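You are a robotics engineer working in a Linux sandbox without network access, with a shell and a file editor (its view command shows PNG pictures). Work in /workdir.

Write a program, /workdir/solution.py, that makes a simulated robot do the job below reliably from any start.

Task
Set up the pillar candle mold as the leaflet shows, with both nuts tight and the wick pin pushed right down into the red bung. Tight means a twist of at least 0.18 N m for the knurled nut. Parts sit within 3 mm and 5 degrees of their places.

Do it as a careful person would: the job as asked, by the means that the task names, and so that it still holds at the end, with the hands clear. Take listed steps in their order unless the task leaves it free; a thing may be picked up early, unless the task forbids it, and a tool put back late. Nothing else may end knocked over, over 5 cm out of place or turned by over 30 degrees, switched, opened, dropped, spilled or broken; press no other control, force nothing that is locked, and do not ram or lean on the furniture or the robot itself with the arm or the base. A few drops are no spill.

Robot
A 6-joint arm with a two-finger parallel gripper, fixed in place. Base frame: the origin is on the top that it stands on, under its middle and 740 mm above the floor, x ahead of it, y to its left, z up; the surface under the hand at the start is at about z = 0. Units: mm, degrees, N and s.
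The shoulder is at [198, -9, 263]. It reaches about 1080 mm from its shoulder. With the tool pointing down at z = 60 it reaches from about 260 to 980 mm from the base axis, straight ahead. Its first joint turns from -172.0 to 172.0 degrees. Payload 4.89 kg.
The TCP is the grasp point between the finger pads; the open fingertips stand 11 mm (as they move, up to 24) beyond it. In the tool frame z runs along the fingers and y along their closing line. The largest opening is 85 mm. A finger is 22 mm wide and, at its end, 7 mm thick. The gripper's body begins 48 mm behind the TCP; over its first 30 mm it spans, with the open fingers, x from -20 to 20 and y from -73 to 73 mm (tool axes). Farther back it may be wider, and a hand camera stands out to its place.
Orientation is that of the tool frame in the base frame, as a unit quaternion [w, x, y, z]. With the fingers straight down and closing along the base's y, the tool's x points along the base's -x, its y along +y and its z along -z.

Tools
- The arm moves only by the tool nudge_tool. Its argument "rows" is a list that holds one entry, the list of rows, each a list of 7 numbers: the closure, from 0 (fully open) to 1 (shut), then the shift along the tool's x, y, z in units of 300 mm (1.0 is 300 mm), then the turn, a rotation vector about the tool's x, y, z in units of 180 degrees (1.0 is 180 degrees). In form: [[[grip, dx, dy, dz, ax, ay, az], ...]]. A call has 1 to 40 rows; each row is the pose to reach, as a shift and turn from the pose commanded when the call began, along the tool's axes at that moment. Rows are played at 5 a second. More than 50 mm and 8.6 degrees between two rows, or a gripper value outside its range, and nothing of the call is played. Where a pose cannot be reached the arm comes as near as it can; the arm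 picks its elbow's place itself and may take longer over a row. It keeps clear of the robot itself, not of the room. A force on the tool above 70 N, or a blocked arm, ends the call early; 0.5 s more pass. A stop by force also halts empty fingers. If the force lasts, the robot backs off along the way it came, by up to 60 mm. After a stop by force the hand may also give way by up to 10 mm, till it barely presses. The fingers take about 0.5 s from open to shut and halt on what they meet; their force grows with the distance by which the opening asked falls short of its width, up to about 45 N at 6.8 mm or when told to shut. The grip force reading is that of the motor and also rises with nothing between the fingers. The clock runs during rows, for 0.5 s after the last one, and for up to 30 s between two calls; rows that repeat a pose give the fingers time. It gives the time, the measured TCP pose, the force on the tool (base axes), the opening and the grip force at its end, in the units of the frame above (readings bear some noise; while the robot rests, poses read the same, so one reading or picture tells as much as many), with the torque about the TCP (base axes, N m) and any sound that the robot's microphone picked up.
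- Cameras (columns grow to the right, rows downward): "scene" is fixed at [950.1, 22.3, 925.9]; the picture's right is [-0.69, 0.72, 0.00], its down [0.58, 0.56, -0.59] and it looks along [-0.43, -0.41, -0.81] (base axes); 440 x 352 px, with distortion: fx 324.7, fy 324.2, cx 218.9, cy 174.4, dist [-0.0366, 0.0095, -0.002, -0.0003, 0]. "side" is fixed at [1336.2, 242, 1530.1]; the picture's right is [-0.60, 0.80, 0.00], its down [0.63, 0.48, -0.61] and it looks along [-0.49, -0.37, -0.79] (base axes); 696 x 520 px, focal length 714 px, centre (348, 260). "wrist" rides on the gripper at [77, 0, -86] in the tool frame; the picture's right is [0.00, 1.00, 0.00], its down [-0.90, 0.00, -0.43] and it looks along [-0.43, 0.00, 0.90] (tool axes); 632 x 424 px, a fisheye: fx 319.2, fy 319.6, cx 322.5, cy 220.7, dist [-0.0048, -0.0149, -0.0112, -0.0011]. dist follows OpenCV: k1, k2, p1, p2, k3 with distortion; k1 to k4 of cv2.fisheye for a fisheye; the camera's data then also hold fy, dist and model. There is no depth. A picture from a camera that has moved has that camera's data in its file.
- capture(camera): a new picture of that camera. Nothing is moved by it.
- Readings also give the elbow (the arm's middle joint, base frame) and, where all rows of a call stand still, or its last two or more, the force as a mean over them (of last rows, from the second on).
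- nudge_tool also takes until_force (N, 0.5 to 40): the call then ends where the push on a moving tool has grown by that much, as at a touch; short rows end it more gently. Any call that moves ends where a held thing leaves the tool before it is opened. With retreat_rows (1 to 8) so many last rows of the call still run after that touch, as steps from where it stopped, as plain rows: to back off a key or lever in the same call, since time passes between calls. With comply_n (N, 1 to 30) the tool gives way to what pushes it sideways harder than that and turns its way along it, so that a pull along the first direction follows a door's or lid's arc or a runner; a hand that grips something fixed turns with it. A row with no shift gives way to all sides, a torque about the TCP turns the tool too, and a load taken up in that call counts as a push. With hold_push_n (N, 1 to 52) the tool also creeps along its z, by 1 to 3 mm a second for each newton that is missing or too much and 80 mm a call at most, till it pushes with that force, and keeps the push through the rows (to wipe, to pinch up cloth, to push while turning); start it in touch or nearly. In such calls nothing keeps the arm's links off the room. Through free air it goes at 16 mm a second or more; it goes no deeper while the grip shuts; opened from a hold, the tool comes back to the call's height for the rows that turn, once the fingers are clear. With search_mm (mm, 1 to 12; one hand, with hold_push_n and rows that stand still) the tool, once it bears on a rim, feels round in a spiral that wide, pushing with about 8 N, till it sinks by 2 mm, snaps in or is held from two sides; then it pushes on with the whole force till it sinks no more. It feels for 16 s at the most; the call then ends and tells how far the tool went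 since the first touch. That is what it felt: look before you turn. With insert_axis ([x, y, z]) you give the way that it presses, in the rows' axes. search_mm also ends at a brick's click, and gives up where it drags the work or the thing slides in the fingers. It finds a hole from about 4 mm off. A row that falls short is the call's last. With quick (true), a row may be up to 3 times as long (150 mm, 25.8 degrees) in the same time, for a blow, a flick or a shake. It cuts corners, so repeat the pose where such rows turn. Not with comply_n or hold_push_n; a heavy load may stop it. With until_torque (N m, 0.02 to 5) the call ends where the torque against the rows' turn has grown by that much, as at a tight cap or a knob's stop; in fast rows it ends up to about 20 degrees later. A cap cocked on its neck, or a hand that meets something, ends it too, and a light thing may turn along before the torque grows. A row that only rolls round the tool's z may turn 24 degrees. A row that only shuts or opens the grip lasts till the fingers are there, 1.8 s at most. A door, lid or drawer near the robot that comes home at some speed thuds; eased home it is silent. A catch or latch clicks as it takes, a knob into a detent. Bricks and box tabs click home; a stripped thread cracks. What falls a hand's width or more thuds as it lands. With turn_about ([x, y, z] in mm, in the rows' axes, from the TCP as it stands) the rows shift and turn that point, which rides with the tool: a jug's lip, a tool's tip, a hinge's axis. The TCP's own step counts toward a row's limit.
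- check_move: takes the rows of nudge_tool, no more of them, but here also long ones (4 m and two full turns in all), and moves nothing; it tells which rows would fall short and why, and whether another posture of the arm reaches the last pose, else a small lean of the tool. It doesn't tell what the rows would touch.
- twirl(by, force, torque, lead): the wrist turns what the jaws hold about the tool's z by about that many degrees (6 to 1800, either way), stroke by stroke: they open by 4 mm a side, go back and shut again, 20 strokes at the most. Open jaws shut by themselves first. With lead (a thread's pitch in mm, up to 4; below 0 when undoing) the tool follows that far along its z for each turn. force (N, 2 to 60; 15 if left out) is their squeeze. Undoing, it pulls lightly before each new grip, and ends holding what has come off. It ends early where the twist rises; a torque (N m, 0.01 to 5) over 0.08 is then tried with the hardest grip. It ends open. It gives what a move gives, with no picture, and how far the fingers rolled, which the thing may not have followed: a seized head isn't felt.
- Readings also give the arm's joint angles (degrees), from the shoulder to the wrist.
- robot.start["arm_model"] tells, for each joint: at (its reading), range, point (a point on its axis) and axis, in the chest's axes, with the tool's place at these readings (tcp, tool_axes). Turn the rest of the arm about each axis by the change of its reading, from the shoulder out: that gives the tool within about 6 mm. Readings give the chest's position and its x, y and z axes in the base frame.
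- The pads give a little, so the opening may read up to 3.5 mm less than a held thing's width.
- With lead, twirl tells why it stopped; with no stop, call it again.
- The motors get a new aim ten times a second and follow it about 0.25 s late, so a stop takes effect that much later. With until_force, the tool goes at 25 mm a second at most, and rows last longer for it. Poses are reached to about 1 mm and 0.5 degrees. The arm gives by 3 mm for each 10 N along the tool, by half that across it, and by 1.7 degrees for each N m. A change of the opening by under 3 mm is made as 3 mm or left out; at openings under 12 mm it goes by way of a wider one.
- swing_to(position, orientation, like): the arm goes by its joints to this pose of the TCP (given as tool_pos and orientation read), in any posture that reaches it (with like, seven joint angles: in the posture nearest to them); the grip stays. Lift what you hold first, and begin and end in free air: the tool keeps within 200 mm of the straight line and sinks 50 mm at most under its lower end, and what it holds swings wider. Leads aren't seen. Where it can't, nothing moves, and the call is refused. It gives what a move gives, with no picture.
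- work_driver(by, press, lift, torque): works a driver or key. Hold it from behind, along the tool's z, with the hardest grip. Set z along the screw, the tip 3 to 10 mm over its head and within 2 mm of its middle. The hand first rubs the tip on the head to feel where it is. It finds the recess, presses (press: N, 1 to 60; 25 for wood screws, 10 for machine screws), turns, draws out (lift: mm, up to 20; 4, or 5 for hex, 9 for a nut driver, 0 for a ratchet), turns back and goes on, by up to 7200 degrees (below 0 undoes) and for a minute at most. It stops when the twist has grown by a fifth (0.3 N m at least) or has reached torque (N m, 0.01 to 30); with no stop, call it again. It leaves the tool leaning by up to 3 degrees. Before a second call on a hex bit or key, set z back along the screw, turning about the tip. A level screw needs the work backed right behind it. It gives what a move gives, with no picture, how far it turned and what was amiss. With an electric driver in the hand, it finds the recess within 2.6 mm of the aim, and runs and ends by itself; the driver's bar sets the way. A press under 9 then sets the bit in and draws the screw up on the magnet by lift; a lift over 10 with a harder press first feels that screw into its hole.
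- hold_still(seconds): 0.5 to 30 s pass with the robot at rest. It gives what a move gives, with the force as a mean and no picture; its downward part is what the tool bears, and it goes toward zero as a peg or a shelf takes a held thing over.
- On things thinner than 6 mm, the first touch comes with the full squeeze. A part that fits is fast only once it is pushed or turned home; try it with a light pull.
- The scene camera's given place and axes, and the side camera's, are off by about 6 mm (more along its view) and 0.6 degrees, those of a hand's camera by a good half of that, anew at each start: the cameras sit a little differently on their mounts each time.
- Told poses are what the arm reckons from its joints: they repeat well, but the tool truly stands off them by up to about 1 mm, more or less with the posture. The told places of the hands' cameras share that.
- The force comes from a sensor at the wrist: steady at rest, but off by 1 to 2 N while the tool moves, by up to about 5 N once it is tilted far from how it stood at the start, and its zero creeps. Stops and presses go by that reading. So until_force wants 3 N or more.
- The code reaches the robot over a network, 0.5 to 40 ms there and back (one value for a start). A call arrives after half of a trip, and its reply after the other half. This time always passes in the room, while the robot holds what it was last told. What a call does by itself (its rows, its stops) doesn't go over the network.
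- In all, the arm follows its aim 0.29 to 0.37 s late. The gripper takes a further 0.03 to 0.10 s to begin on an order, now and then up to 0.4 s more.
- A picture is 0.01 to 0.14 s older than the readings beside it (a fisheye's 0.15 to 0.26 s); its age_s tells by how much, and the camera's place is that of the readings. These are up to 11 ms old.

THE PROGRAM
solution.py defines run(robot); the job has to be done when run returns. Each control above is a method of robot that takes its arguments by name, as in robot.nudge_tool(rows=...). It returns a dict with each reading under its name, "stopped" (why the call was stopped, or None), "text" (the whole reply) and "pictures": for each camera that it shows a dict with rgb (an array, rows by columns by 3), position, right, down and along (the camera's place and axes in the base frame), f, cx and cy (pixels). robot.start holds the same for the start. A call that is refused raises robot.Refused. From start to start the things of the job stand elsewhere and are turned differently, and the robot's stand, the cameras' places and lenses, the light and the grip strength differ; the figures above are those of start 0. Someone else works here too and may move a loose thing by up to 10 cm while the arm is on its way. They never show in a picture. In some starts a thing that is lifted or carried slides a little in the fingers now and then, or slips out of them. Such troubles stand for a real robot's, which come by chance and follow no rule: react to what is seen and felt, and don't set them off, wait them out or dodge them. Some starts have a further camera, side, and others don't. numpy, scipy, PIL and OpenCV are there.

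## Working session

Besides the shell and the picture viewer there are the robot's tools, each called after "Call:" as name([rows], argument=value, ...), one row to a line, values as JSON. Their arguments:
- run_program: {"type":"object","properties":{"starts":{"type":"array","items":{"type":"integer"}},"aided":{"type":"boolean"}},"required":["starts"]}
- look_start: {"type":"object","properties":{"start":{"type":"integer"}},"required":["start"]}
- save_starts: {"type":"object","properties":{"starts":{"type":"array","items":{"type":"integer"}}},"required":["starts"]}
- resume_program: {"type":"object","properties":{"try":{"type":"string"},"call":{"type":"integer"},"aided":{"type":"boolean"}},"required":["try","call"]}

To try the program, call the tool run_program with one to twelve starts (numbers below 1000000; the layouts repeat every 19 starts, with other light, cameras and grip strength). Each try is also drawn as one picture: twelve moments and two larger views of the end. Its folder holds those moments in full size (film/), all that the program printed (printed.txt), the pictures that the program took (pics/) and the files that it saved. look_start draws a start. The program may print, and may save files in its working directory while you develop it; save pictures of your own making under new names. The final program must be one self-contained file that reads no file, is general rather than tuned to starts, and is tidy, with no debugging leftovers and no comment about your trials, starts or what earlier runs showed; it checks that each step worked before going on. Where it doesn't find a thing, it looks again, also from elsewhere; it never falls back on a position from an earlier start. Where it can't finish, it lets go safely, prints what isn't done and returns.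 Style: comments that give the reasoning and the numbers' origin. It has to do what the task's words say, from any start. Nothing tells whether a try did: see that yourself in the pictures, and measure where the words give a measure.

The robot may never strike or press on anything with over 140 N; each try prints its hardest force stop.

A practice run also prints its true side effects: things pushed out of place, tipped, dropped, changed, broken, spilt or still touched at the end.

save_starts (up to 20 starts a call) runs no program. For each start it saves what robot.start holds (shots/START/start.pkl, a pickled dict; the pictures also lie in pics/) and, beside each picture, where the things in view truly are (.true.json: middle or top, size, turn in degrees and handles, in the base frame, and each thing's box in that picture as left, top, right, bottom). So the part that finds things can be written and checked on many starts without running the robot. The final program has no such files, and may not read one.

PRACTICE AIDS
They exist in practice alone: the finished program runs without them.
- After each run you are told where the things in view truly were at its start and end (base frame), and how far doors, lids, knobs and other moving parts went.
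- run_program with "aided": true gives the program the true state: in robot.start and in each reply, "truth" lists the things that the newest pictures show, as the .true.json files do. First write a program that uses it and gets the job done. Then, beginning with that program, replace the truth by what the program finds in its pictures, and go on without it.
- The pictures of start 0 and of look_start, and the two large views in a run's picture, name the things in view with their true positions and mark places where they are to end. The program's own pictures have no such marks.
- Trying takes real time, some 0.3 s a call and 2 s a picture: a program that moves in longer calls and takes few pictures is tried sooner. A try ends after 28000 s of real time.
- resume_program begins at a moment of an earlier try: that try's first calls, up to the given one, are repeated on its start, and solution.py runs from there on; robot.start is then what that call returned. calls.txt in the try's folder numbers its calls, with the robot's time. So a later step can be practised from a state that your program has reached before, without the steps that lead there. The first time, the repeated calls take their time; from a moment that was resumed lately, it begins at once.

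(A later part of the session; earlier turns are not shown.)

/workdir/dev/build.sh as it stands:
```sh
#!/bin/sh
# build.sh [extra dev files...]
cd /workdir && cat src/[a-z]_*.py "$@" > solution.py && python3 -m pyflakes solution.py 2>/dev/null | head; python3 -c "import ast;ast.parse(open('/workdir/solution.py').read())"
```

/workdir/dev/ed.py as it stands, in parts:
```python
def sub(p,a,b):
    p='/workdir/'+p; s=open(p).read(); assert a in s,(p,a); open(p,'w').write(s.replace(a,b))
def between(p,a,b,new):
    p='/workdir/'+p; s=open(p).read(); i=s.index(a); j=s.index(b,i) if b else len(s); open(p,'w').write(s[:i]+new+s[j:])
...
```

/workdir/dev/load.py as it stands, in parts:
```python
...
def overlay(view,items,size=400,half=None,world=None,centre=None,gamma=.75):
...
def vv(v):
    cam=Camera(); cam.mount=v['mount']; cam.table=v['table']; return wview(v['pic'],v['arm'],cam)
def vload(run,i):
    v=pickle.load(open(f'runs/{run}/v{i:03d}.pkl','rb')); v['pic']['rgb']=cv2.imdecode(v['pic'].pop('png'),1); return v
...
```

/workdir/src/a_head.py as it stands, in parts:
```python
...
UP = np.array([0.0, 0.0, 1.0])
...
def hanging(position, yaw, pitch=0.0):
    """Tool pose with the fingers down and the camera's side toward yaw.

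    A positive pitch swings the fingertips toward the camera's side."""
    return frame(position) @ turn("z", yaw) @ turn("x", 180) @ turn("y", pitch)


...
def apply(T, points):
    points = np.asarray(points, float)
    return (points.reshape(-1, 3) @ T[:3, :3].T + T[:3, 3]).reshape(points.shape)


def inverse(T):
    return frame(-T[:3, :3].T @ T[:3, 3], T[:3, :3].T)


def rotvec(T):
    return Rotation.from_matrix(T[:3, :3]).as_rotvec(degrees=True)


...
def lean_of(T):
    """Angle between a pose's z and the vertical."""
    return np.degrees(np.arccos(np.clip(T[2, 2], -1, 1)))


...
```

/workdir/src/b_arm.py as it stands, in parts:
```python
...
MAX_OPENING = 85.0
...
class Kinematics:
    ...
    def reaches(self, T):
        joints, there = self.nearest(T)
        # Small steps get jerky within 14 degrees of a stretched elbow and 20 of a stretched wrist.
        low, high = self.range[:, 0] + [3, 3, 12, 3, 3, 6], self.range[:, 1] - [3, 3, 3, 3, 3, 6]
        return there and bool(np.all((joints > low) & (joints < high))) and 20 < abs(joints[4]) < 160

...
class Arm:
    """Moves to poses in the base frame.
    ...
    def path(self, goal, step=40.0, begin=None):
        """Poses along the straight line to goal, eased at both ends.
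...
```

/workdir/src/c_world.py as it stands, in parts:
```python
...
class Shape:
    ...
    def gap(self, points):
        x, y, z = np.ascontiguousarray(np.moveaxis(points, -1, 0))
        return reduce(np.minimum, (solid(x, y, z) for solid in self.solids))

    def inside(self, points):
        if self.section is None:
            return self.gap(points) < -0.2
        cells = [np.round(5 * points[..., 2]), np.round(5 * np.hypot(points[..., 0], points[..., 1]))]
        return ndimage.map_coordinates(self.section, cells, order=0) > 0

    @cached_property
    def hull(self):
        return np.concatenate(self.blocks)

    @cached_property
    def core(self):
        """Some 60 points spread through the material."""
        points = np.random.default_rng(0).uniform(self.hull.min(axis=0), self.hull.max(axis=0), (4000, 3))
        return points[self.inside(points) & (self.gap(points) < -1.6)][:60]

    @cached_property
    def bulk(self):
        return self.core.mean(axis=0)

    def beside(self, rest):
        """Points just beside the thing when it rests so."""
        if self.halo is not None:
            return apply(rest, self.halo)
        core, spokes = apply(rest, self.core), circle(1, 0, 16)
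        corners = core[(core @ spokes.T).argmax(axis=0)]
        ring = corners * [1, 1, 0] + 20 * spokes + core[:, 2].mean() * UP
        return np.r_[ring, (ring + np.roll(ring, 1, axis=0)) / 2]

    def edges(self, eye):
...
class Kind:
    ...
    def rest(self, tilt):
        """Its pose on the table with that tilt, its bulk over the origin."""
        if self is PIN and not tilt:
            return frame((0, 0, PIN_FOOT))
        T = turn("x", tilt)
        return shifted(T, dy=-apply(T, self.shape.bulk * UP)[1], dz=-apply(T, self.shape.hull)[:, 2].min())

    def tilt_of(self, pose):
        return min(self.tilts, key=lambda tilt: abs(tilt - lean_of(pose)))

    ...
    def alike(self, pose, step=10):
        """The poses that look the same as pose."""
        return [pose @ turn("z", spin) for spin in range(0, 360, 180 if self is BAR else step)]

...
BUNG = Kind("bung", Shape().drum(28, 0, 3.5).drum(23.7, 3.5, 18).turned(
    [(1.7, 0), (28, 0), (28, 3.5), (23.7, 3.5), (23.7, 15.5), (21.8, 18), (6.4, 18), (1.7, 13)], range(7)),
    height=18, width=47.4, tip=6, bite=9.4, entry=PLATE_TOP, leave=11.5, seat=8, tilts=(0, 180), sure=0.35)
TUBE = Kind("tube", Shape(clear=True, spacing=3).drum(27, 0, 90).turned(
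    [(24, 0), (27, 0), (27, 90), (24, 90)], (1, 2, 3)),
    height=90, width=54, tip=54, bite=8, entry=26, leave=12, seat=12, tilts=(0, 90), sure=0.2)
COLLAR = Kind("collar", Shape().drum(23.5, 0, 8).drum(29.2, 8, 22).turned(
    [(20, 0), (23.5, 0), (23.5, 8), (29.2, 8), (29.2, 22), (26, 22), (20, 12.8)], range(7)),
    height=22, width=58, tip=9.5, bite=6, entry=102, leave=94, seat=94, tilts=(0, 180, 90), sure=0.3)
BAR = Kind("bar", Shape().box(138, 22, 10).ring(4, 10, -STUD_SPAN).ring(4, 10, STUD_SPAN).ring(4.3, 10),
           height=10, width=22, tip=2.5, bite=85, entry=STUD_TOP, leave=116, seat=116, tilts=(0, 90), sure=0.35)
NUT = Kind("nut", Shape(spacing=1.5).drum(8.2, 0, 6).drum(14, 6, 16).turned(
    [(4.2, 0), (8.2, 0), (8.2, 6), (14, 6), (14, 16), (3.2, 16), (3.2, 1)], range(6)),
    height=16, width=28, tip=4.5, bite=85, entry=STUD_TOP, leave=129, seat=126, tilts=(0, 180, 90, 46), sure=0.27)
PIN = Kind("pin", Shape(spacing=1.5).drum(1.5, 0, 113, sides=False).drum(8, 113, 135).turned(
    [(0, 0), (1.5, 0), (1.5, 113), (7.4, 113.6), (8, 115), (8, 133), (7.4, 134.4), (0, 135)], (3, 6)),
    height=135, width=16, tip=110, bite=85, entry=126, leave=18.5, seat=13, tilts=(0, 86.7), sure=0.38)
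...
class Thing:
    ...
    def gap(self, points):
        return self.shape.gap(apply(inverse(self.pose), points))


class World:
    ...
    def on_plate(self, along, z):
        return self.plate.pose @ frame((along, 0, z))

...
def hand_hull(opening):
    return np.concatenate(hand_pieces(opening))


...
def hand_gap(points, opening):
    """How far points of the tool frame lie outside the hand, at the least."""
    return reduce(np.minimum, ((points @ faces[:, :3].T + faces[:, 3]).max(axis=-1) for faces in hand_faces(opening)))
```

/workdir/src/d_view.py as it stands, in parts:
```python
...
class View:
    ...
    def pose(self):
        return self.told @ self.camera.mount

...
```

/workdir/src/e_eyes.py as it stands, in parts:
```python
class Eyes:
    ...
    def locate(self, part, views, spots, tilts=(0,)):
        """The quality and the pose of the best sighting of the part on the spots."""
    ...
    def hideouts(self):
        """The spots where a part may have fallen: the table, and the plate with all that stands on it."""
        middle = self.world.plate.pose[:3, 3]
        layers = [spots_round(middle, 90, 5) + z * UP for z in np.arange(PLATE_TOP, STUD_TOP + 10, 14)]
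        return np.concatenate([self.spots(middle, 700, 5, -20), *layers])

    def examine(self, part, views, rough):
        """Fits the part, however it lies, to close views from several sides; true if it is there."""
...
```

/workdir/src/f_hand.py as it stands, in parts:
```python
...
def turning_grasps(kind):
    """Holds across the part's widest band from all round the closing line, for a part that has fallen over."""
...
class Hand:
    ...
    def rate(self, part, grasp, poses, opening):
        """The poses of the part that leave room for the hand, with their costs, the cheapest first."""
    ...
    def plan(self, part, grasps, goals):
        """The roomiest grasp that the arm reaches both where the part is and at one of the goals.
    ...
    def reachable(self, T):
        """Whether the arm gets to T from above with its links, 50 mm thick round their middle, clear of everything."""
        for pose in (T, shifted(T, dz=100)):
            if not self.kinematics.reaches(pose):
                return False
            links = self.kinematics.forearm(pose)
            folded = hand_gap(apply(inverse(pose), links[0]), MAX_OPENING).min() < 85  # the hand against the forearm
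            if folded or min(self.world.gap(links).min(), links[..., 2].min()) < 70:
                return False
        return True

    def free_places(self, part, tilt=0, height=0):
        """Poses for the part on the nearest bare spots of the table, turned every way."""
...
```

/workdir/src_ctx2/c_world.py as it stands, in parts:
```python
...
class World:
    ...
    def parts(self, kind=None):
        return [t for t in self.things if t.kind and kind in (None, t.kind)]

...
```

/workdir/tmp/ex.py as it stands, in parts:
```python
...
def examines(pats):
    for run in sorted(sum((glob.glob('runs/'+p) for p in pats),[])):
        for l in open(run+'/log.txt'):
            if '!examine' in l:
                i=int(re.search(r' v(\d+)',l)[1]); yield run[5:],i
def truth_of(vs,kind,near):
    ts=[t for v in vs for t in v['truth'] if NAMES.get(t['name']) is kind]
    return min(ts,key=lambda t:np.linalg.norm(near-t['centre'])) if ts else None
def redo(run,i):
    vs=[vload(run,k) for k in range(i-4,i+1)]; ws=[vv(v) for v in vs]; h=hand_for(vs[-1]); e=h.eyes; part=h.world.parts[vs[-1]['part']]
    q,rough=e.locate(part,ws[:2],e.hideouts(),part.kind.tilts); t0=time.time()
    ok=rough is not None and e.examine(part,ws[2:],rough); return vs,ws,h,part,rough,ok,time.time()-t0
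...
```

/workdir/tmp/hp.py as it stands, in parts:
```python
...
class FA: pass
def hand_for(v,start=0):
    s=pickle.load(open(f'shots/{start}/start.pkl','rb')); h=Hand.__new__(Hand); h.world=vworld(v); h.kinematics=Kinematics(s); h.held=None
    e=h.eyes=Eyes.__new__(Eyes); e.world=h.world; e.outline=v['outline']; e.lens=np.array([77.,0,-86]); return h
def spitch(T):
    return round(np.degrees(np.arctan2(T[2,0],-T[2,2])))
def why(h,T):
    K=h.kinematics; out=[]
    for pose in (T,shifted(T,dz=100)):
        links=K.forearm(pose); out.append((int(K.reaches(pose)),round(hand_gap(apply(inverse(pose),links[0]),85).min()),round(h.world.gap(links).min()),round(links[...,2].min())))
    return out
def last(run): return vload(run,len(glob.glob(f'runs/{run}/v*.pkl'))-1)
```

```bash
cd /workdir; cat dev/spy.py dev/sab.py dev/summ.py dev/sabsum.py dev/ed.py dev/load.py tmp/hp.py tmp/tb.py
```

```text
# ======== development only: logging and saved views
import pickle, time, traceback
NAMES={'silicone bung':BUNG,'clear mold tube':TUBE,'pouring collar':COLLAR,'clamp bar':BAR,'knurled nut':NUT,'wick pin':PIN}
SPY=dict(n=0,truth=[],tag='',hand=None,q=[])
np.set_printoptions(precision=1,suppress=True,linewidth=250)
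def log(*a):
    h=SPY['hand']; t=h.arm.reading.get('t',0) if h else 0
    print(f'{t:4.0f}',*[f'{x:.2f}' if isinstance(x,(float,np.floating)) else x for x in a],file=open('log.txt','a'))
def terr(kind,pose,R=None):
    if pose is None: return ''
    c=apply(pose,(0,0,kind.height/2)); ts=[t for t in SPY['truth'] if NAMES.get(t['name']) is kind]
    if not ts: return ''
    t=min(ts,key=lambda t:np.linalg.norm(c-t['centre'])); e=c-t['centre']
    return f"err{e if R is None else R.T@e} tilt{t['tilt']}/{lean_of(pose):.0f}"
def spy(cls,name,after=None,before=None):
    f=getattr(cls,name)
    def g(self,*a,**k):
        if before: before(self,*a,**k)
        try: r=f(self,*a,**k)
        except Trouble as e:
            if not getattr(e,'told',0): e.told=1; log('RAISE',name,type(e).__name__,e,SPY['hand'].arm.reading.get('stopped'),SPY['hand'].arm.reading.get('heard'),SPY['hand'].arm.measured[:3,3])
            raise
        if after: after(self,r,*a,**k)
        return r
    setattr(cls,name,g)
def _look(self):
    o=self.robot.capture(camera='wrist'); SPY['truth']=o.get('truth',[]); h=SPY['hand']
    c=dict(o['pictures']['wrist']); c['png']=cv2.imencode('.png',c.pop('rgb'))[1]
    tag='/'.join(f.name for f in traceback.extract_stack()[:-1] if f.name not in('g','run','<module>','<listcomp>') and 'solution' in f.filename)
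    pickle.dump(dict(tag=tag,pic=c,arm={k:v for k,v in self.arm.reading.items() if k not in('pictures','truth')},truth=SPY['truth'],mount=self.wrist.mount,table=self.wrist.table,outline=self.outline,
        poses=[t.pose for t in self.world.things],fitted=[t.fitted for t in self.world.things],held=h.held and self.world.parts.index(h.held),hold=h.hold,part=SPY.get('part')),open(f"v{SPY['n']:03d}.pkl",'wb')); SPY['n']+=1; SPY['q']=[]
    return View(o['pictures']['wrist'],self.wrist,self.arm.width,self.arm.measured)
Eyes.look=_look
def qs():
    q,SPY['q']=SPY['q'],[]; return f"v{SPY['n']-1} q="+','.join(f'{x:.2f}' for x in q)
spy(Sighting,'best',lambda s,r,*a:SPY['q'].append(r[0]))
spy(Hand,'__init__',lambda s,r,*a:SPY.update(hand=s))
spy(Eyes,'find_leaflet',lambda s,r,*a:log('leaflet',qs()))
spy(Eyes,'find_plate',lambda s,r,*a:log('plate',qs()))
spy(Eyes,'calibrate',lambda s,r,v:log('calib',r,float(Sighting(PLATE,v).support(s.world.plate.pose)),s.wrist.mount[:3,3],rotvec(s.wrist.mount),s.world.plate.pose[:2,3],yaw_of(s.world.plate.pose)))
spy(Eyes,'find',lambda s,r,p,*a,**k:log('find',p.kind.name,r,qs(),p.pose is not None and (p.pose[:3,3],round(lean_of(p.pose)))))
spy(Eyes,'follow',lambda s,r,p,*a:log('follow',p.kind.name,r,qs(),'moved %.1f'%distance(p.pose,SPY['was']),terr(p.kind,p.pose)),lambda s,p,*a:SPY.update(was=p.pose,q=[]))
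def _ih(s,r,p,hold,width,carried):
    T=s.arm.measured
    if r is None: return log('in_hand',p.kind.name,'NONE',qs())
    log('in_hand',p.kind.name,qs(),'w',s.arm.width,'d',r[:3,3]-hold[:3,3],rotvec(r@inverse(hold))[1].round(1),terr(p.kind,T@r,T[:3,:3]))
spy(Eyes,'in_hand',_ih)
def _ex(s,r,p,views,rough):
    sg=Sighting(p.shape,views,s.world,[p])
    log('!examine',p.kind.name,r,qs(),'rough',apply(rough,p.shape.bulk),round(lean_of(rough)),*(('q',sg.quality(p.pose),sg.support(p.pose),terr(p.kind,p.pose)) if r else ()),'%.1fs'%(time.process_time()-SPY['t']))
spy(Eyes,'examine',_ex,lambda s,p,*a:SPY.update(t=time.process_time()))
spy(Hand,'search',None,lambda s,p:SPY.update(part=s.world.parts.index(p)))
spy(Hand,'rake',lambda s,r,p:log('!set_down rake'))
spy(Hand,'set_down',lambda s,r,pose:log('!set_down',pose[:3,3],round(lean_of(pose))))
spy(Hand,'plan',lambda s,r,p,*a:r and log('plan',p.kind.name,r and (round(float(r[0].cost),1),float(r[0].opening),'lean',round(180-lean_of(r[1]@r[0].tool)),round(180-lean_of(r[2]@r[0].tool))),'%.1fs'%(time.process_time()-SPY['t'])),lambda s,p,*a:SPY.update(t=time.process_time(),part=s.world.parts.index(p)))
spy(Hand,'lower',lambda s,r,*a:log('lower',s.held.kind.name,r,'foot',s.foot,s.arm.reading['stopped'][:80] if r and 'as was asked' not in s.arm.reading['stopped'] else ''))
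spy(Arm,'bear_down',lambda s,r,f,low:log('bear',f,'from',SPY['z']-low-5,'to',s.measured[2,3]-low-5,s.force,(s.reading['stopped'] or '')[:70],s.reading.get('heard') or ''),lambda s,*a:SPY.update(z=s.measured[2,3]))
spy(Arm,'grope',lambda s,r,*a:log('grope foot',SPY['hand'].foot,(s.reading['stopped'] or '')[:70]))
spy(Arm,'twirl',lambda s,r,*a:log('twirl',r[0],r[1],s.reading.get('heard') or ''))
def _press(s,r,p,goal,*a):
    s.eyes.look(); log('press',p.kind.name,'over',r,f"v{SPY['n']-1}",terr(p.kind,goal))
spy(Hand,'press',_press)
for _n in ('play','travel','fetch','carry','search','survey','set_upright','straight_over'): spy(Hand,_n)
for _n in ('fit','tighten','insert_pin'): spy(Job,_n)
spy(Job,'run',lambda s,r:log('DONE'))


# ======== development only: drops each part once on its way
SAB=dict(done=set(),armed=False,rng=None,k=None)
_travel=Hand.travel
def _sab_travel(self,goal,rest=2):
    part=self.held
    if part and id(part) not in SAB['done'] and part.kind.name in SAB_KINDS:
        SAB['done'].add(id(part)); SAB['armed']=True
    return _travel(self,goal,rest)
Hand.travel=_sab_travel
_init=Job.__init__
def _sab_init(self,robot):
    class R:
        def __getattr__(s,n): return getattr(robot,n)
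        def nudge_tool(s,rows,**k):
            if not SAB['armed']: return robot.nudge_tool(rows=rows,**k)
            SAB['armed']=False; r=rows[0]; at=int(SAB['rng'].uniform(.15,SAB_END)*len(r)); r=[list(x) for x in r[:at+3]]
            for x in r[at:]: x[0]=max(0,1-(SPY['hand'].grasp.width+14)/85)
            if SAB['rng'].uniform()<SAB_TILT:   # a tilt before it falls makes for more kinds of landing
                for i,x in enumerate(r[max(at-2,0):]): x[5]+=min(i+1,3)*3/180
            try: o=dict(robot.nudge_tool(rows=[r],**k))
            except robot.Refused: o=dict(robot.nudge_tool(rows=[[[y[0]]+x[1:] for x,y in zip(rows[0],r)]],**k))
            o['stopped']='sabotage'; return o
    SAB['rng']=np.random.default_rng(int(robot.start['pictures']['wrist']['rgb'].sum()))
    _init(self,R())
Job.__init__=_sab_init
SAB_KINDS=('bung','tube','collar','bar','nut','pin'); SAB_END=.7; SAB_TILT=.7
Job.screw=lambda s,n,d:True
import glob,re,sys,os
import numpy as np
def vec(s): return np.array([float(x) for x in s.split()])
for run in sorted(sum((glob.glob('runs/'+p) for p in sys.argv[1:]),[]),key=lambda f:(f.split('_')[0],int(f.split('start')[1]))):
    if not os.path.exists(run+'/log.txt'): continue
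    L=open(run+'/log.txt').read().splitlines(); out=[]
    for l in L:
        w=l.split(); k=w[1] if len(w)>1 else ''; bad=False
        e=re.search(r'err\[(.*?)\] tilt(\d+)/(\d+)',l)
        if k=='RAISE' or k=='grope' or k.startswith('!'): bad=True
        if k in('leaflet','plate'): bad=float(l.split('q=')[1].split(',')[-1] or 0)<.35
        if k=='calib': bad=w[2]!='True' or float(w[3])<.68
        if k=='find': bad=w[3]!='True' or int(w[4][1:])>8 or float(re.search(r'q=([\d.,]+)',l).group(1).split(',')[-1])<{'tube':.3}.get(w[2],.42)
        if k=='follow': bad=(w[3]!='True') or float(re.search(r'moved ([\d.]+)',l).group(1))>4 or (e and np.abs(vec(e.group(1))).max()>2.5)
        if k=='in_hand':
            d=re.search(r'd \[(.*?)\] (\S+)',l); bad=not d or np.abs(vec(d.group(1))).max()>2 or abs(float(d.group(2)))>1 or (e and (np.abs(vec(e.group(1))).max()>2.6 or int(e.group(2))>3))
        if k=='press': bad=abs(float(w[4]))>1.2
        if k=='bear': bad='stopped' in l
        if k=='lower': bad='stopped' in l or (w[2]=='pin' and float(w[5])>21)
        if k=='plan': bad=w[3]=='None' or float(w[3][1:-1])>9
        if bad: out.append(re.sub(r'\s+',' ',l.replace('array','').replace('None','-'))[:135].strip())
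    print(run[5:],'DONE' if L and 'DONE' in L[-1] else 'FAILED',L[-1].split()[0] if L else '')
    for o in out[:int(os.environ.get('N',7))]: print('    ',o)
import glob,re,sys,os
for run in sorted(sum((glob.glob('runs/'+p) for p in sys.argv[1:]),[]),key=lambda f:(f.split('_')[0],int(f.split('start')[1]))):
    L=open(run+'/log.txt').read().splitlines(); out=[]
    for l in L:
        l=re.sub(r'\s+',' ',l).strip().replace('[ ','[').replace(' ]',']'); w=l.split()
        if w[1]=='!examine':
            e=re.search(r'rough \[(.*?)\] (\d+)(?: q (\S+) (\S+))?(?: err\[(.*?)\] tilt(\d+)/(\d+))?',l)
            out.append(f"{w[2]}@{w[4]} "+(f"q{e[3]} t{e[6]}/{e[7]} e{max(abs(float(x)) for x in e[5].split()):.0f}" if e[5] else f"q{e[3]} r{e[2]}" if e[3] else f"NO[{e[1]}]")+(f" z{float(e[1].split()[2]):.0f}" if float(e[1].split()[2])>30 else ''))
        elif w[1]=='!set_down': out.append('>'+w[-1])
        elif w[1]=='RAISE': out.append('\n    *' if 'sabotage' in l else '{'+' '.join(w[4:14])+'}')
        elif w[1]=='grope': out.append('grope'+w[3])
    print(run[5:],'DONE' if 'DONE' in L[-1] else 'FAILED',L[-1].split()[0],' '.join(out)[:int(os.environ.get('N',1100))])
def sub(p,a,b):
    p='/workdir/'+p; s=open(p).read(); assert a in s,(p,a); open(p,'w').write(s.replace(a,b))
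def between(p,a,b,new):
    p='/workdir/'+p; s=open(p).read(); i=s.index(a); j=s.index(b,i) if b else len(s); open(p,'w').write(s[:i]+new+s[j:])
C,V,E,J,A,S='src/c_world.py','src/d_view.py','src/e_eyes.py','src/f_hand.py','src/b_arm.py','dev/spy.py'
G='src/g_steps.py'
import sys,pickle,time; sys.path.insert(0,'/workdir/dev')
import geo; from mont import mont; from data import *
for _f in [f[4:-3] for f in sorted(glob.glob('src/[a-z]_*.py'))]: exec(compile(open(f'/workdir/src/{_f}.py').read(),_f,'exec'))
np.set_printoptions(precision=2,suppress=True,linewidth=220)
NAMES={'silicone bung':BUNG,'clear mold tube':TUBE,'pouring collar':COLLAR,'clamp bar':BAR,'knurled nut':NUT,'wick pin':PIN}
def tpose(t): return upright(*t['centre'][:2],t['centre'][2]-t['size'][2]/2,t['yaw'])
def wview(pic,arm,cam): return View(pic,cam,arm['grip_width'],measured_pose(arm))
def overlay(view,items,size=400,half=None,world=None,centre=None,gamma=.75):
    shape,pose=items[0]; u=view.pixels(apply(pose,shape.hull)); c=(u.max(0)+u.min(0))/2 if centre is None else np.array(centre,float)
    half=half or (u.max(0)-u.min(0)).max()/2+12; s=size/2/half; o=c-half
    rgb=view.picture['rgb'].copy(); rgb[view.open==0]=rgb[view.open==0]//2+np.array([30,0,30],np.uint8)
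    im=cv2.warpAffine(rgb,np.array([[s,0,-o[0]*s],[0,s,-o[1]*s]]),(size,size),flags=cv2.INTER_CUBIC)[:,:,::-1]
    im=(255*(im/255.)**gamma).astype(np.uint8).copy()
    for shape,pose in items:
        P,T=Sighting(shape,[view],world).edges(view,pose)
        for q in (view.pixels(apply(pose,P))-o)*s: cv2.circle(im,(int(q[0]*16),int(q[1]*16)),12,(0,255,0),-1,cv2.LINE_AA,4)
    return im
def vv(v):
    cam=Camera(); cam.mount=v['mount']; cam.table=v['table']; return wview(v['pic'],v['arm'],cam)
def vload(run,i):
    v=pickle.load(open(f'runs/{run}/v{i:03d}.pkl','rb')); v['pic']['rgb']=cv2.imdecode(v['pic'].pop('png'),1); return v
def vworld(v):
    W=World()
    for t,p,f in zip(W.things,v['poses'],v['fitted']): t.pose,t.fitted=p,f
    return W
exec(open('dev/load.py').read())
class FA: pass
def hand_for(v,start=0):
    s=pickle.load(open(f'shots/{start}/start.pkl','rb')); h=Hand.__new__(Hand); h.world=vworld(v); h.kinematics=Kinematics(s); h.held=None
    e=h.eyes=Eyes.__new__(Eyes); e.world=h.world; e.outline=v['outline']; e.lens=np.array([77.,0,-86]); return h
def spitch(T):
    return round(np.degrees(np.arctan2(T[2,0],-T[2,2])))
def why(h,T):
    K=h.kinematics; out=[]
    for pose in (T,shifted(T,dz=100)):
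        links=K.forearm(pose); out.append((int(K.reaches(pose)),round(hand_gap(apply(inverse(pose),links[0]),85).min()),round(h.world.gap(links).min()),round(links[...,2].min())))
    return out
def last(run): return vload(run,len(glob.glob(f'runs/{run}/v*.pkl'))-1)
import sys; sys.argv=sys.argv[:1]
exec(open('tmp/ex.py').read())
prof=[(24, 0), (27, 0), (27, 90), (24, 90)]
def mk(rings,drums):
    s=Shape(clear=True,spacing=3).drum(27,0,90).turned(prof,rings); s.drums=[(r,0,90,0.) for r in drums]; return s
V_={'cur':mk((1,2,3),(27,)),'4r':mk((0,1,2,3),(27,)),'4r+2d':mk((0,1,2,3),(27,24)),'4r+in':mk((0,1,2,3),(24,)),'0,2,3+in':mk((0,2,3),(24,)),'4r':mk((0,1,2,3),())}
def tp(t,ref):
    if t['tilt']%180<10 or t['tilt']%180>170: return upright(*t['centre'][:2])
    return upright(*t['centre'][:2],0,yaw_of(ref))@TUBE.rest(90)
cases={'lying':[],'up3':[],'follow':[]}
for run,i in examines(['022*','024*']):
    vs=[vload(run,k) for k in range(i-2,i+1)]
    if vs[-1]['part']!=1: continue
    t=truth_of(vs,TUBE,np.zeros(3))
    if not t or t['tilt'] not in(0,90,180): continue
    ws=[vv(v) for v in vs]; nxt=vload(run,i+1); cases['lying' if t['tilt']==90 else 'up3'].append((ws,vworld(vs[-1]),tp(t,nxt['poses'][5]@turn('z',0) if t['tilt']!=90 else TUBE.tidied(nxt['poses'][5]))))
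for run in sorted(glob.glob('runs/020*')):
    for v in views(run[5:]):
        if v['tag']=='fit/fetch' and v['part']==1:
            t=truth_of([v],TUBE,np.zeros(3))
            if t and t['tilt']==0 and t['centre'][2]<46: cases['follow'].append(([vv(v)],vworld(v),tp(t,None)))
rng=np.random.default_rng(0)
for nm,sh in V_.items():
    row=[]
    for c,L in cases.items():
        r=[]
        for ws,W,T in L:
            S=Sighting(sh,ws,W,[W.parts[1]])
            for k in range(2):
                p=S.settle(shifted(T,*rng.uniform(-4,4,2)),6,6*(c=='lying')); r.append((distance(p@frame((0,0,45)),T@frame((0,0,45))),S.support(p)))
        r=np.array(r); row.append(f"{c}{len(L)} e{np.median(r[:,0]):.1f}/{r[:,0].max():.1f} s{np.median(r[:,1]):.2f}/{r[:,1].min():.2f}")
    print(nm,*row,sep=' | ')
```

```bash
cd /workdir; python3 - <<'E'
exec(open('dev/ed.py').read())
sub(J,'''            folded = hand_gap(apply(inverse(pose), links[0]), MAX_OPENING).min() < 85  # the hand against the forearm
            if folded or min(self.world.gap(links).min(), links[..., 2].min()) < 70:
''','''            hand = hand_hull(MAX_OPENING)
            hand = apply(pose, hand[hand[:, 2] > -140])  # without the wrist
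            folded = np.linalg.norm(hand[:, None] - links[0], axis=-1).min() < 90  # against the forearm
            if folded or min(self.world.gap(links).min(), links[..., 2].min()) < 70:
''')
sub('tmp/tb.py',"nxt=vload(run,i+1); cases","nxt=vload(run,i+1)\n    if nxt['poses'][5] is None: continue\n    cases")
E
cat tmp/ex.py; time python3 tmp/tb.py
```

```text
import os
exec(open('tmp/hp.py').read())
def examines(pats):
    for run in sorted(sum((glob.glob('runs/'+p) for p in pats),[])):
        for l in open(run+'/log.txt'):
            if '!examine' in l:
                i=int(re.search(r' v(\d+)',l)[1]); yield run[5:],i
def truth_of(vs,kind,near):
    ts=[t for v in vs for t in v['truth'] if NAMES.get(t['name']) is kind]
    return min(ts,key=lambda t:np.linalg.norm(near-t['centre'])) if ts else None
def redo(run,i):
    vs=[vload(run,k) for k in range(i-4,i+1)]; ws=[vv(v) for v in vs]; h=hand_for(vs[-1]); e=h.eyes; part=h.world.parts[vs[-1]['part']]
    q,rough=e.locate(part,ws[:2],e.hideouts(),part.kind.tilts); t0=time.time()
    ok=rough is not None and e.examine(part,ws[2:],rough); return vs,ws,h,part,rough,ok,time.time()-t0
if __name__=='__main__' and len(sys.argv)>1:
    for run,i in examines(sys.argv[1:]):
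        vs,ws,h,part,rough,ok,dt=redo(run,i); k=part.kind
        if not ok: print(run,i,k.name,'NO'); continue
        c=apply(part.pose,(0,0,k.height/2)); t=truth_of(vs,k,c); S=Sighting(k.shape,ws[2:],h.world,[part])
        e=np.abs(c-t['centre']).max() if t else -1; dl=abs(lean_of(part.pose)-t['tilt']) if t else -1
        if k in(TUBE,BAR): dl=min(dl,abs(dl-180))
        if os.environ.get('ALL') or e>2.2 or dl>3 or S.quality(part.pose)<k.sure: print(run,i,k.name,'q%.2f s%.2f'%(S.quality(part.pose),S.support(part.pose)),'lean %.0f/%s e%.1f z%.0f %.1fs'%(lean_of(part.pose),t and t['tilt'],e,c[2],dt))Traceback (most recent call last):
  File "/workdir/tmp/tb.py", line 16, in <module>
    ws=[vv(v) for v in vs]; nxt=vload(run,i+1)
                                ~~~~~^^^^^^^^^
  File "<string>", line 21, in vload
FileNotFoundError: [Errno 2] No such file or directory: 'runs/024_start0/v037.pkl'

real	0m1.377s
user	0m1.427s
sys	0m0.102s
```

```bash
cd /workdir; python3 - <<'E'
exec(open('dev/ed.py').read())
sub('tmp/tb.py',"ws=[vv(v) for v in vs]; nxt=vload(run,i+1)\n","ws=[vv(v) for v in vs]\n    if not os.path.exists(f'runs/{run}/v{i+1:03d}.pkl'): continue\n    nxt=vload(run,i+1)\n")
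E
time python3 tmp/tb.py
```

```text
cur | lying4 e5.6/6.6 s0.54/0.45 | up37 e0.7/2.3 s0.64/0.45 | follow25 e0.8/1.8 s0.65/0.47
4r | lying4 e6.0/6.7 s0.48/0.30 | up37 e0.8/2.3 s0.55/0.35 | follow25 e0.7/1.8 s0.54/0.37
4r+2d | lying4 e5.8/6.6 s0.53/0.39 | up37 e0.7/2.3 s0.56/0.36 | follow25 e0.8/1.8 s0.54/0.38
4r+in | lying4 e5.9/7.0 s0.53/0.45 | up37 e0.8/2.3 s0.54/0.33 | follow25 e0.7/1.8 s0.52/0.35
0,2,3+in | lying4 e5.6/6.9 s0.53/0.33 | up37 e0.8/2.3 s0.62/0.38 | follow25 e0.8/1.7 s0.57/0.38
real	0m26.280s
user	0m30.053s
sys	0m1.710s
```

```bash
cd /workdir; cat > tmp/tb2.py <<'E'
import sys; sys.argv=sys.argv[:1]
exec(open('tmp/ex.py').read())
print(TUBE.shape.bulk, BUNG.shape.bulk, COLLAR.shape.bulk, NUT.shape.bulk, BAR.shape.bulk, PIN.shape.bulk)
ims=[]
for run,i in examines(['021*','022*','024*']):
    try: vs=[vload(run,k) for k in range(i-2,i+1)]
    except Exception: continue
    if vs[-1]['part']!=1: continue
    t=truth_of(vs,TUBE,np.zeros(3))
    if not t or t['tilt']!=90: continue
    vs,ws,h,part,rough,ok,dt=redo(run,i)
    if not ok: print(run,i,'NO'); continue
    c=apply(part.pose,(0,0,45)); e=c-t['centre']; ax=part.pose[:3,2]
    print(run,i,'along %.1f side %.1f z %.1f'%(e@ax,e@np.cross(UP,ax),e[2]),lean_of(part.pose).round(), t['size'], 'spread',np.ptp([truth_of([v],TUBE,c)['centre'] for v in vs if truth_of([v],TUBE,c)],axis=0))
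    if len(ims)<6: ims+= [overlay(w,[(TUBE.shape,part.pose)],330) for w in ws[2:]]
cv2.imwrite('tmp/a.png',np.vstack([np.hstack(ims[:3]),np.hstack(ims[3:6])]))
E
python3 tmp/tb2.py
```

```text
[-3.31  0.2  38.74] [ 0.94 -0.1  10.44] [-3.11  4.01 13.07] [-0.53  0.99 10.15] [10.54  0.54  5.16] [  0.54   0.   124.27]
022_start9 29 along -1.1 side 0.3 z 0.0 90.0 [54.0, 54.0, 90.0] spread [0. 0. 0.]
024_start0 36 along -0.5 side -4.0 z 0.0 90.0 [54.0, 54.0, 90.0] spread [0. 0. 0.]
024_start3 36 along 1.2 side -0.9 z 0.0 90.0 [54.0, 54.0, 90.0] spread [0. 0. 0.]
024_start3 44 along 0.2 side -6.0 z 0.0 90.0 [54.0, 54.0, 90.0] spread [0. 0. 0.]
024_start9 37 along 0.1 side -0.9 z 0.3 90.0 [54.0, 54.0, 90.0] spread [0. 0. 0.]
```

```bash
cd /workdir; python3 - <<'E'
exec(open('dev/ed.py').read())
between(C,'''    @cached_property
    def core(self):''','''    def beside(''','''    @cached_property
    def material(self):
        points = np.random.default_rng(0).uniform(self.hull.min(axis=0), self.hull.max(axis=0), (4000, 3))
        return points[self.inside(points)]

    @cached_property
    def core(self):
        """Some 60 points spread through the material, away from its outside."""
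        return self.material[self.gap(self.material) < -1.6][:60]

    @cached_property
    def bulk(self):
        """The middle of its material, which lies on its axis."""
        return self.material.mean(axis=0) * UP

''')
sub(C,"apply(T, self.shape.bulk * UP)[1]","apply(T, self.shape.bulk)[1]")
E
python3 tmp/tb2.py; time python3 tmp/ex.py '022*' '024*' 2>&1 | tail -30
```

```text
[ 0.    0.   43.75] [0.   0.   8.14] [-0.    0.   11.83] [ 0.   -0.    9.69] [ 0.   -0.    4.94] [ -0.    -0.   112.25]
022_start9 29 along -1.1 side 0.3 z 0.0 90.0 [54.0, 54.0, 90.0] spread [0. 0. 0.]
024_start0 36 along 0.5 side 0.8 z 0.0 90.0 [54.0, 54.0, 90.0] spread [0. 0. 0.]
024_start3 36 along 1.2 side 2.4 z 0.0 90.0 [54.0, 54.0, 90.0] spread [0. 0. 0.]
024_start3 44 along 0.2 side -2.7 z 0.0 90.0 [54.0, 54.0, 90.0] spread [0. 0. 0.]
024_start9 37 along 0.1 side -0.9 z 0.0 90.0 [54.0, 54.0, 90.0] spread [0. 0. 0.]
022_start0 114 pin q0.35 s0.59 lean 87/87 e1.4 z5 1.5s
022_start0 119 pin q0.37 s0.60 lean 87/87 e1.2 z5 1.5s
024_start2 47 tube q0.14 s0.36 lean 4/14 e9.7 z63 2.0s
024_start2 52 tube NO
024_start2 57 tube NO
024_start2 62 tube NO
024_start2 69 tube q0.21 s0.43 lean 18/14 e9.5 z72 1.9s
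024_start2 76 tube NO
024_start3 36 tube q0.40 s0.55 lean 90/90 e2.6 z27 2.6s
024_start3 44 tube q0.40 s0.59 lean 90/90 e2.2 z27 2.1s
024_start3 66 collar q0.84 s0.96 lean 0/0 e2.3 z11 3.4s
024_start7 103 nut q0.66 s0.72 lean 46/42 e1.0 z11 1.9s
024_start7 125 pin q0.36 s0.54 lean 87/87 e0.9 z5 1.3s
real	3m39.515s
user	5m25.163s
sys	0m6.451s
```

View /workdir/tmp/a.png

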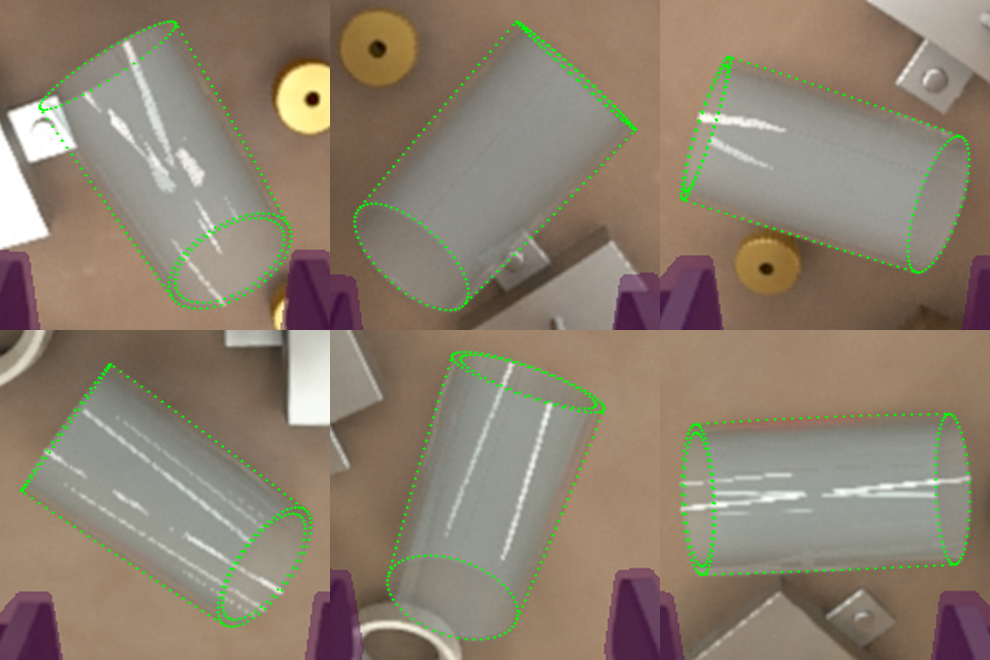

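```bash
cd /workdir; python3 - <<'E'
exec(open('dev/ed.py').read())
between(C,'''    @cached_property
    def material(self):''','''    def beside(''','''    @cached_property
    def material(self):
        """Points spread through it, away from its outside and so not in thin rods."""
        points = np.random.default_rng(0).uniform(self.hull.min(axis=0), self.hull.max(axis=0), (6000, 3))
        return points[self.inside(points) & (self.gap(points) < -1.6)]

    @cached_property
    def core(self):
        """The points at which its colour is looked for."""
        return self.material[:60]

    @cached_property
    def bulk(self):
        """The middle of its material, which lies on its axis."""
        return self.material.mean(axis=0) * UP

''')
E
cat > tmp/t1.py <<'E'
exec(open('tmp/hp.py').read())
for k in (BUNG,TUBE,COLLAR,BAR,NUT,PIN): print(k.name,k.shape.bulk,len(k.shape.material),k.rightings)
for run,idx,st in (('024_start0',1,0),('024_start6',0,6),('024_start7',6,7),('022_start0',6,0)):
    v=last(run); h=hand_for(v,st); part=h.world.parts[idx]; h.arm=FA()
    if part.pose is None:
        vs=[vload(run,k) for k in range(len(glob.glob(f'runs/{run}/v*.pkl'))-5,len(glob.glob(f'runs/{run}/v*.pkl')))]; ws=[vv(x) for x in vs]
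        q,rough=h.eyes.locate(part,ws[:2],h.eyes.hideouts(),part.kind.tilts); h.eyes.examine(part,ws[2:],rough)
    print(run,part.kind.name,part.pose[:3,3],lean_of(part.pose), 'on plate',apply(inverse(h.world.plate.pose),apply(part.pose,part.shape.bulk)),'leaflet gap',h.world.leaflet.gap(apply(part.pose,part.shape.bulk)[None]))
    grasps=list(turning_grasps(part.kind))
    if part.kind is PIN:
        t0=time.time(); p=h.plan(part,grasps,NUT.alike(h.world.on_plate(0,PIN.leave),15)); print(' direct',p and (p[0].cost,round(180-lean_of(p[1]@p[0].tool)),round(180-lean_of(p[2]@p[0].tool))),time.time()-t0)
    for tilt,height in [*part.kind.rightings,(part.kind.tilt_of(part.pose),2)]:
        t0=time.time(); p=h.plan(part,grasps,h.free_places(part,tilt,height)); print(' ',round(tilt),height,p and (p[0].cost,round(180-lean_of(p[1]@p[0].tool)),round(180-lean_of(p[2]@p[0].tool))),round(time.time()-t0,1))
E
python3 tmp/t1.py
```

```text
bung [ 0.    0.   10.37] 1895 [(0, 0), (0, 3), (np.float64(55.68474528700186), 3), (np.float64(55.68474528700186), 20), (np.float64(55.68474528700186), 32)]
tube [-0.    0.   42.08] 409 [(0, 0), (0, 3), (np.float64(18.685955567813245), 3), (90, 3)]
collar [-0.    0.   13.15] 864 [(0, 0), (0, 3), (np.float64(46.7617831299408), 3), (90, 3)]
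bar [0.   0.   4.99] 3453 [(0, 0), (0, 3), (np.float64(51.605478710108216), 3), (90, 3)]
nut [ 0.    0.   10.25] 1629 [(0, 0), (0, 3), (np.float64(24.66643640588532), 3), (90, 3)]
pin [  0.    -0.   124.13] 370 []
024_start0 tube [ 753.56 -300.2    27.  ] 90.0 on plate [-122.1   -60.86   27.  ] leaflet gap [198.16]
  0 0 (0.0, 35, 55) 2.2
  0 3 (0.0, 35, 55) 2.2
  19 3 (0.0, 25, 46) 1.6
  90 3 (0.0, 5, 5) 0.7
  90 2 (0.0, 5, 5) 0.7
024_start6 bung [ 602.37 -271.93   29.06] 9.435216609105497 on plate [19.11 -0.32 39.28] leaflet gap [156.87]
  0 0 None 0.6
  0 3 (6.0, 16, 25) 0.7
  56 3 (1.75, 17, 31) 0.5
  56 20 (1.75, 17, 31) 0.5
  56 32 (1.75, 17, 31) 0.5
  0 2 (6.0, 16, 25) 0.6
024_start7 pin [ 799.13 -386.83    1.5 ] 86.7 on plate [-74.69  59.94   8.64] leaflet gap [118.44]
 direct None 0.2021181583404541
  87 2 None 0.2
022_start0 pin [ 418.58 -456.76    1.5 ] 86.7 on plate [ 56.76 130.9    8.64] leaflet gap [14.15]
 direct None 0.19986271858215332
  87 2 None 0.2
```

```bash
cd /workdir; cat > tmp/t2.py <<'E'
exec(open('tmp/hp.py').read())
ims=[]
for run,idx,st in (('024_start7',6,7),('022_start0',6,0)):
    v=last(run); h=hand_for(v,st); part=h.world.parts[idx]; h.arm=FA()
    vs=[vload(run,k) for k in range(len(glob.glob(f'runs/{run}/v*.pkl'))-5,len(glob.glob(f'runs/{run}/v*.pkl')))]; ws=[vv(x) for x in vs]
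    q,rough=h.eyes.locate(part,ws[:2],h.eyes.hideouts(),part.kind.tilts); h.eyes.examine(part,ws[2:],rough)
    P=inverse(h.world.plate.pose); print(run,'head',apply(P,apply(part.pose,part.shape.bulk)),'tip',apply(P,part.pose[:3,3]))
    grasps=list(turning_grasps(part.kind)); goals=NUT.alike(h.world.on_plate(0,PIN.leave),15)
    print(sorted({spitch(g.tool) for g in grasps}))
    for g in grasps:
        if g.cost>2: continue
        a=h.rate(part,g,part.kind.alike(part.pose),g.opening); b=h.rate(part,g,goals,g.width+8)
        if a or (b and abs(spitch(g.tool))>20): print(spitch(g.tool),g.cost,'pick',len(a),sum(h.reachable(p@g.tool) for _,p in a),'goal',len(b),sum(h.reachable(p@g.tool) for _,p in b), a and why(h,a[0][1]@g.tool))
    ims.append(cv2.resize(vs[1]['pic']['rgb'][:,:,::-1],None,fx=.8,fy=.8))
cv2.imwrite('tmp/a.png',np.hstack(ims))
E
python3 tmp/t2.py | cut -c1-150
```

```text
024_start7 head [-74.69  59.94   8.64] tip [-198.38   52.51    1.5 ]
[-175, -165, -155, -145, -135, -125, -115, -105, -95, -85, -75, -65, -55, -45, -35, -25, -15, -5, 5, 15, 25, 35, 45, 55, 65, 75, 85, 95, 105, 115, 125
-85 0.0 pick 0 0 goal 6 0 []
-85 1.75 pick 0 0 goal 6 0 []
-75 0.0 pick 0 0 goal 6 1 []
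-75 1.75 pick 0 0 goal 6 1 []
-65 0.0 pick 0 0 goal 6 2 []
-65 1.75 pick 0 0 goal 8 3 []
-55 0.0 pick 0 0 goal 2 2 []
-55 1.75 pick 0 0 goal 24 17 []
-45 0.0 pick 0 0 goal 6 6 []
-45 1.75 pick 0 0 goal 24 19 []
-35 0.0 pick 0 0 goal 6 6 []
-35 1.75 pick 0 0 goal 24 21 []
-25 0.0 pick 0 0 goal 2 2 []
-25 1.75 pick 0 0 goal 24 22 []
25 0.0 pick 0 0 goal 2 2 []
25 1.75 pick 0 0 goal 24 23 []
35 0.0 pick 0 0 goal 6 5 []
35 1.75 pick 0 0 goal 24 20 []
45 0.0 pick 0 0 goal 6 5 []
45 1.75 pick 0 0 goal 24 19 []
55 0.0 pick 0 0 goal 2 1 []
55 1.75 pick 0 0 goal 24 16 []
65 0.0 pick 0 0 goal 6 3 []
65 1.75 pick 0 0 goal 8 3 []
75 0.0 pick 0 0 goal 6 1 []
75 1.75 pick 0 0 goal 6 1 []
85 0.0 pick 0 0 goal 6 0 []
85 1.75 pick 0 0 goal 6 0 []
022_start0 head [ 56.76 130.9    8.64] tip [180.44 123.22   1.5 ]
[-175, -165, -155, -145, -135, -125, -115, -105, -95, -85, -75, -65, -55, -45, -35, -25, -15, -5, 5, 15, 25, 35, 45, 55, 65, 75, 85, 95, 105, 115, 125
-85 0.0 pick 0 0 goal 3 0 []
-85 1.75 pick 0 0 goal 3 0 []
-75 0.0 pick 0 0 goal 5 1 []
-75 1.75 pick 0 0 goal 3 1 []
-65 0.0 pick 0 0 goal 6 1 []
-65 1.75 pick 0 0 goal 8 3 []
-55 0.0 pick 0 0 goal 2 2 []
-55 1.75 pick 0 0 goal 24 17 []
-45 0.0 pick 0 0 goal 6 6 []
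-45 1.75 pick 0 0 goal 24 19 []
-35 0.0 pick 0 0 goal 6 6 []
-35 1.75 pick 0 0 goal 24 21 []
-25 0.0 pick 0 0 goal 2 2 []
-25 1.75 pick 0 0 goal 24 22 []
25 0.0 pick 0 0 goal 2 2 []
25 1.75 pick 0 0 goal 24 23 []
35 0.0 pick 0 0 goal 6 5 []
35 1.75 pick 0 0 goal 24 20 []
45 0.0 pick 0 0 goal 6 5 []
45 1.75 pick 0 0 goal 24 19 []
55 0.0 pick 0 0 goal 2 1 []
55 1.75 pick 0 0 goal 24 16 []
65 0.0 pick 0 0 goal 6 1 []
65 1.75 pick 0 0 goal 8 2 []
75 0.0 pick 0 0 goal 5 1 []
75 1.75 pick 0 0 goal 3 1 []
85 0.0 pick 0 0 goal 3 0 []
85 1.75 pick 0 0 goal 3 0 []
```

View /workdir/tmp/a.png

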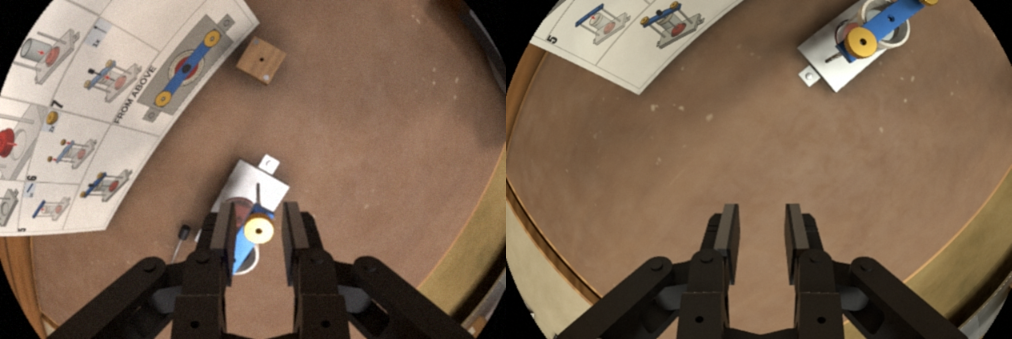

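```bash
cd /workdir; tail -12 runs/024_start4/log.txt | cut -c1-260; tail -5 runs/024_start4/calls.txt | cut -c1-400; grep -l "did not get" runs/*/log.txt; grep -h "did not get" runs/*/log.txt | cut -c1-250; cat dev/probe.py | head -30
```

```text
 279 press tube over 0.50 v34 err[ 1.2 -0.  -1. ] tilt1/0
 279 plan collar (8.0, 72.0, 'lean', 16, 16) 1.1s
 286 follow collar True v35 q=0.76,0.77 moved 1.2 err[ 1.  -0.3  0. ] tilt0/0
 288 follow collar True v36 q=0.72,0.76 moved 0.2 err[ 0.9 -0.3  0. ] tilt0/0
 294 in_hand collar v37 q= w 57.50 d [ 0.1 -0.3  0. ] 0.00 err[-1.9 -0.4 -0.6] tilt0/0
 297 RAISE play Slipped the collar was lost or caught on the way sabotage thud [ 206.7 -435.2  201.1]
 329 !examine collar True v42 q=0.62 rough [ 199.7 -362.7    8.9] 180 q 0.62 0.89 err[ 0.8 -0.2  0. ] tilt180/180 3.3s
 329 plan collar (2.8, 70.4, 'lean', 35, 55) 2.2s
 349 follow collar True v43 q=0.49,0.49 moved 0.3 err[ 1.  -0.4  0. ] tilt180/180
 354 follow collar True v44 q=0.37,0.36 moved 0.9 err[0.3 0.2 0. ] tilt180/180
 360 RAISE fetch Slipped the collar could not be taken None None [ 194.  -353.8   88.8]
 362 RAISE travel Trouble the arm did not get to [ 202. -359.  260.]: None None None [ 193.9 -353.2  214.7]
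170 357.2 s nudge_tool
171 358.5 s nudge_tool
172 359.4 s nudge_tool
173 360.4 s swing_to
174 362.1 s nudge_tool
runs/022_start4/log.txt
runs/022_start9/log.txt
runs/024_start2/log.txt
runs/024_start4/log.txt
 111 RAISE travel Trouble the arm did not get to [ 298. -456.   71.]: stopped in row 19: the force on the tool passed its limit at 99 N (the readings are from after the stop); the commanded pose is now the measured one stopped in row 19: the force on
 493 RAISE travel Trouble the arm did not get to [ 600. -330.  260.]: None None None [ 599.4 -325.3  229.8]
 547 RAISE travel Trouble the arm did not get to [201.  16. 260.]: None None None [236.9 -16.1 259.9]
 362 RAISE travel Trouble the arm did not get to [ 202. -359.  260.]: None None None [ 193.9 -353.2  214.7]

def run(robot):
    a=Arm(robot); T=a.pose
    def chk(poses):
        rows=[[0.17,*(S[:3,3]/300).tolist(),*(rotvec(S)/180).tolist()] for S in (inverse(T)@P for P in poses)]
        return robot.check_move(rows=[rows])
    b=at_height(T,260)
    o=chk(a.path(b)+a.path(plumb(b),40,b)); print({k:str(v)[:500] for k,v in o.items()})
    print(chk(a.path(plumb(T)))['text'][:400])
    print(a.play(a.path(b)+a.path(plumb(b),40,b))); print(a.reading['text'][:700])
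```

```bash
cd /workdir; cat > dev/probe.py <<'E'

import pickle
def run(robot):
    a=Arm(robot); T=a.pose; K=a.kinematics; rng=np.random.default_rng(0); out=[]
    def chk(poses):
        rows=[[0.17,*(S[:3,3]/300).tolist(),*(rotvec(S)/180).tolist()] for S in (inverse(T)@P for P in poses)]
        return robot.check_move(rows=[rows])
    while len(out)<500:
        r=rng.uniform(230,600) if len(out)%4 else rng.uniform(600,950); b=np.radians(-65); lean=rng.choice([0,1,1,1])*rng.uniform(-75,75)
        G=hanging((r*np.cos(b),r*np.sin(b),rng.uniform(15,400)),rng.uniform(0,360),lean)
        if not K.reaches(G): continue
        p=a.path(G); p=p[::-1][::len(p)//12+1][::-1]
        try: o=chk(p)
        except robot.Refused as e: continue
        out.append((G,len(p),{k:v for k,v in o.items() if k!='pictures'}))
    pickle.dump(out,open('probe.pkl','wb'))
E
dev/build.sh dev/probe.py
```

```text
(no output)
```

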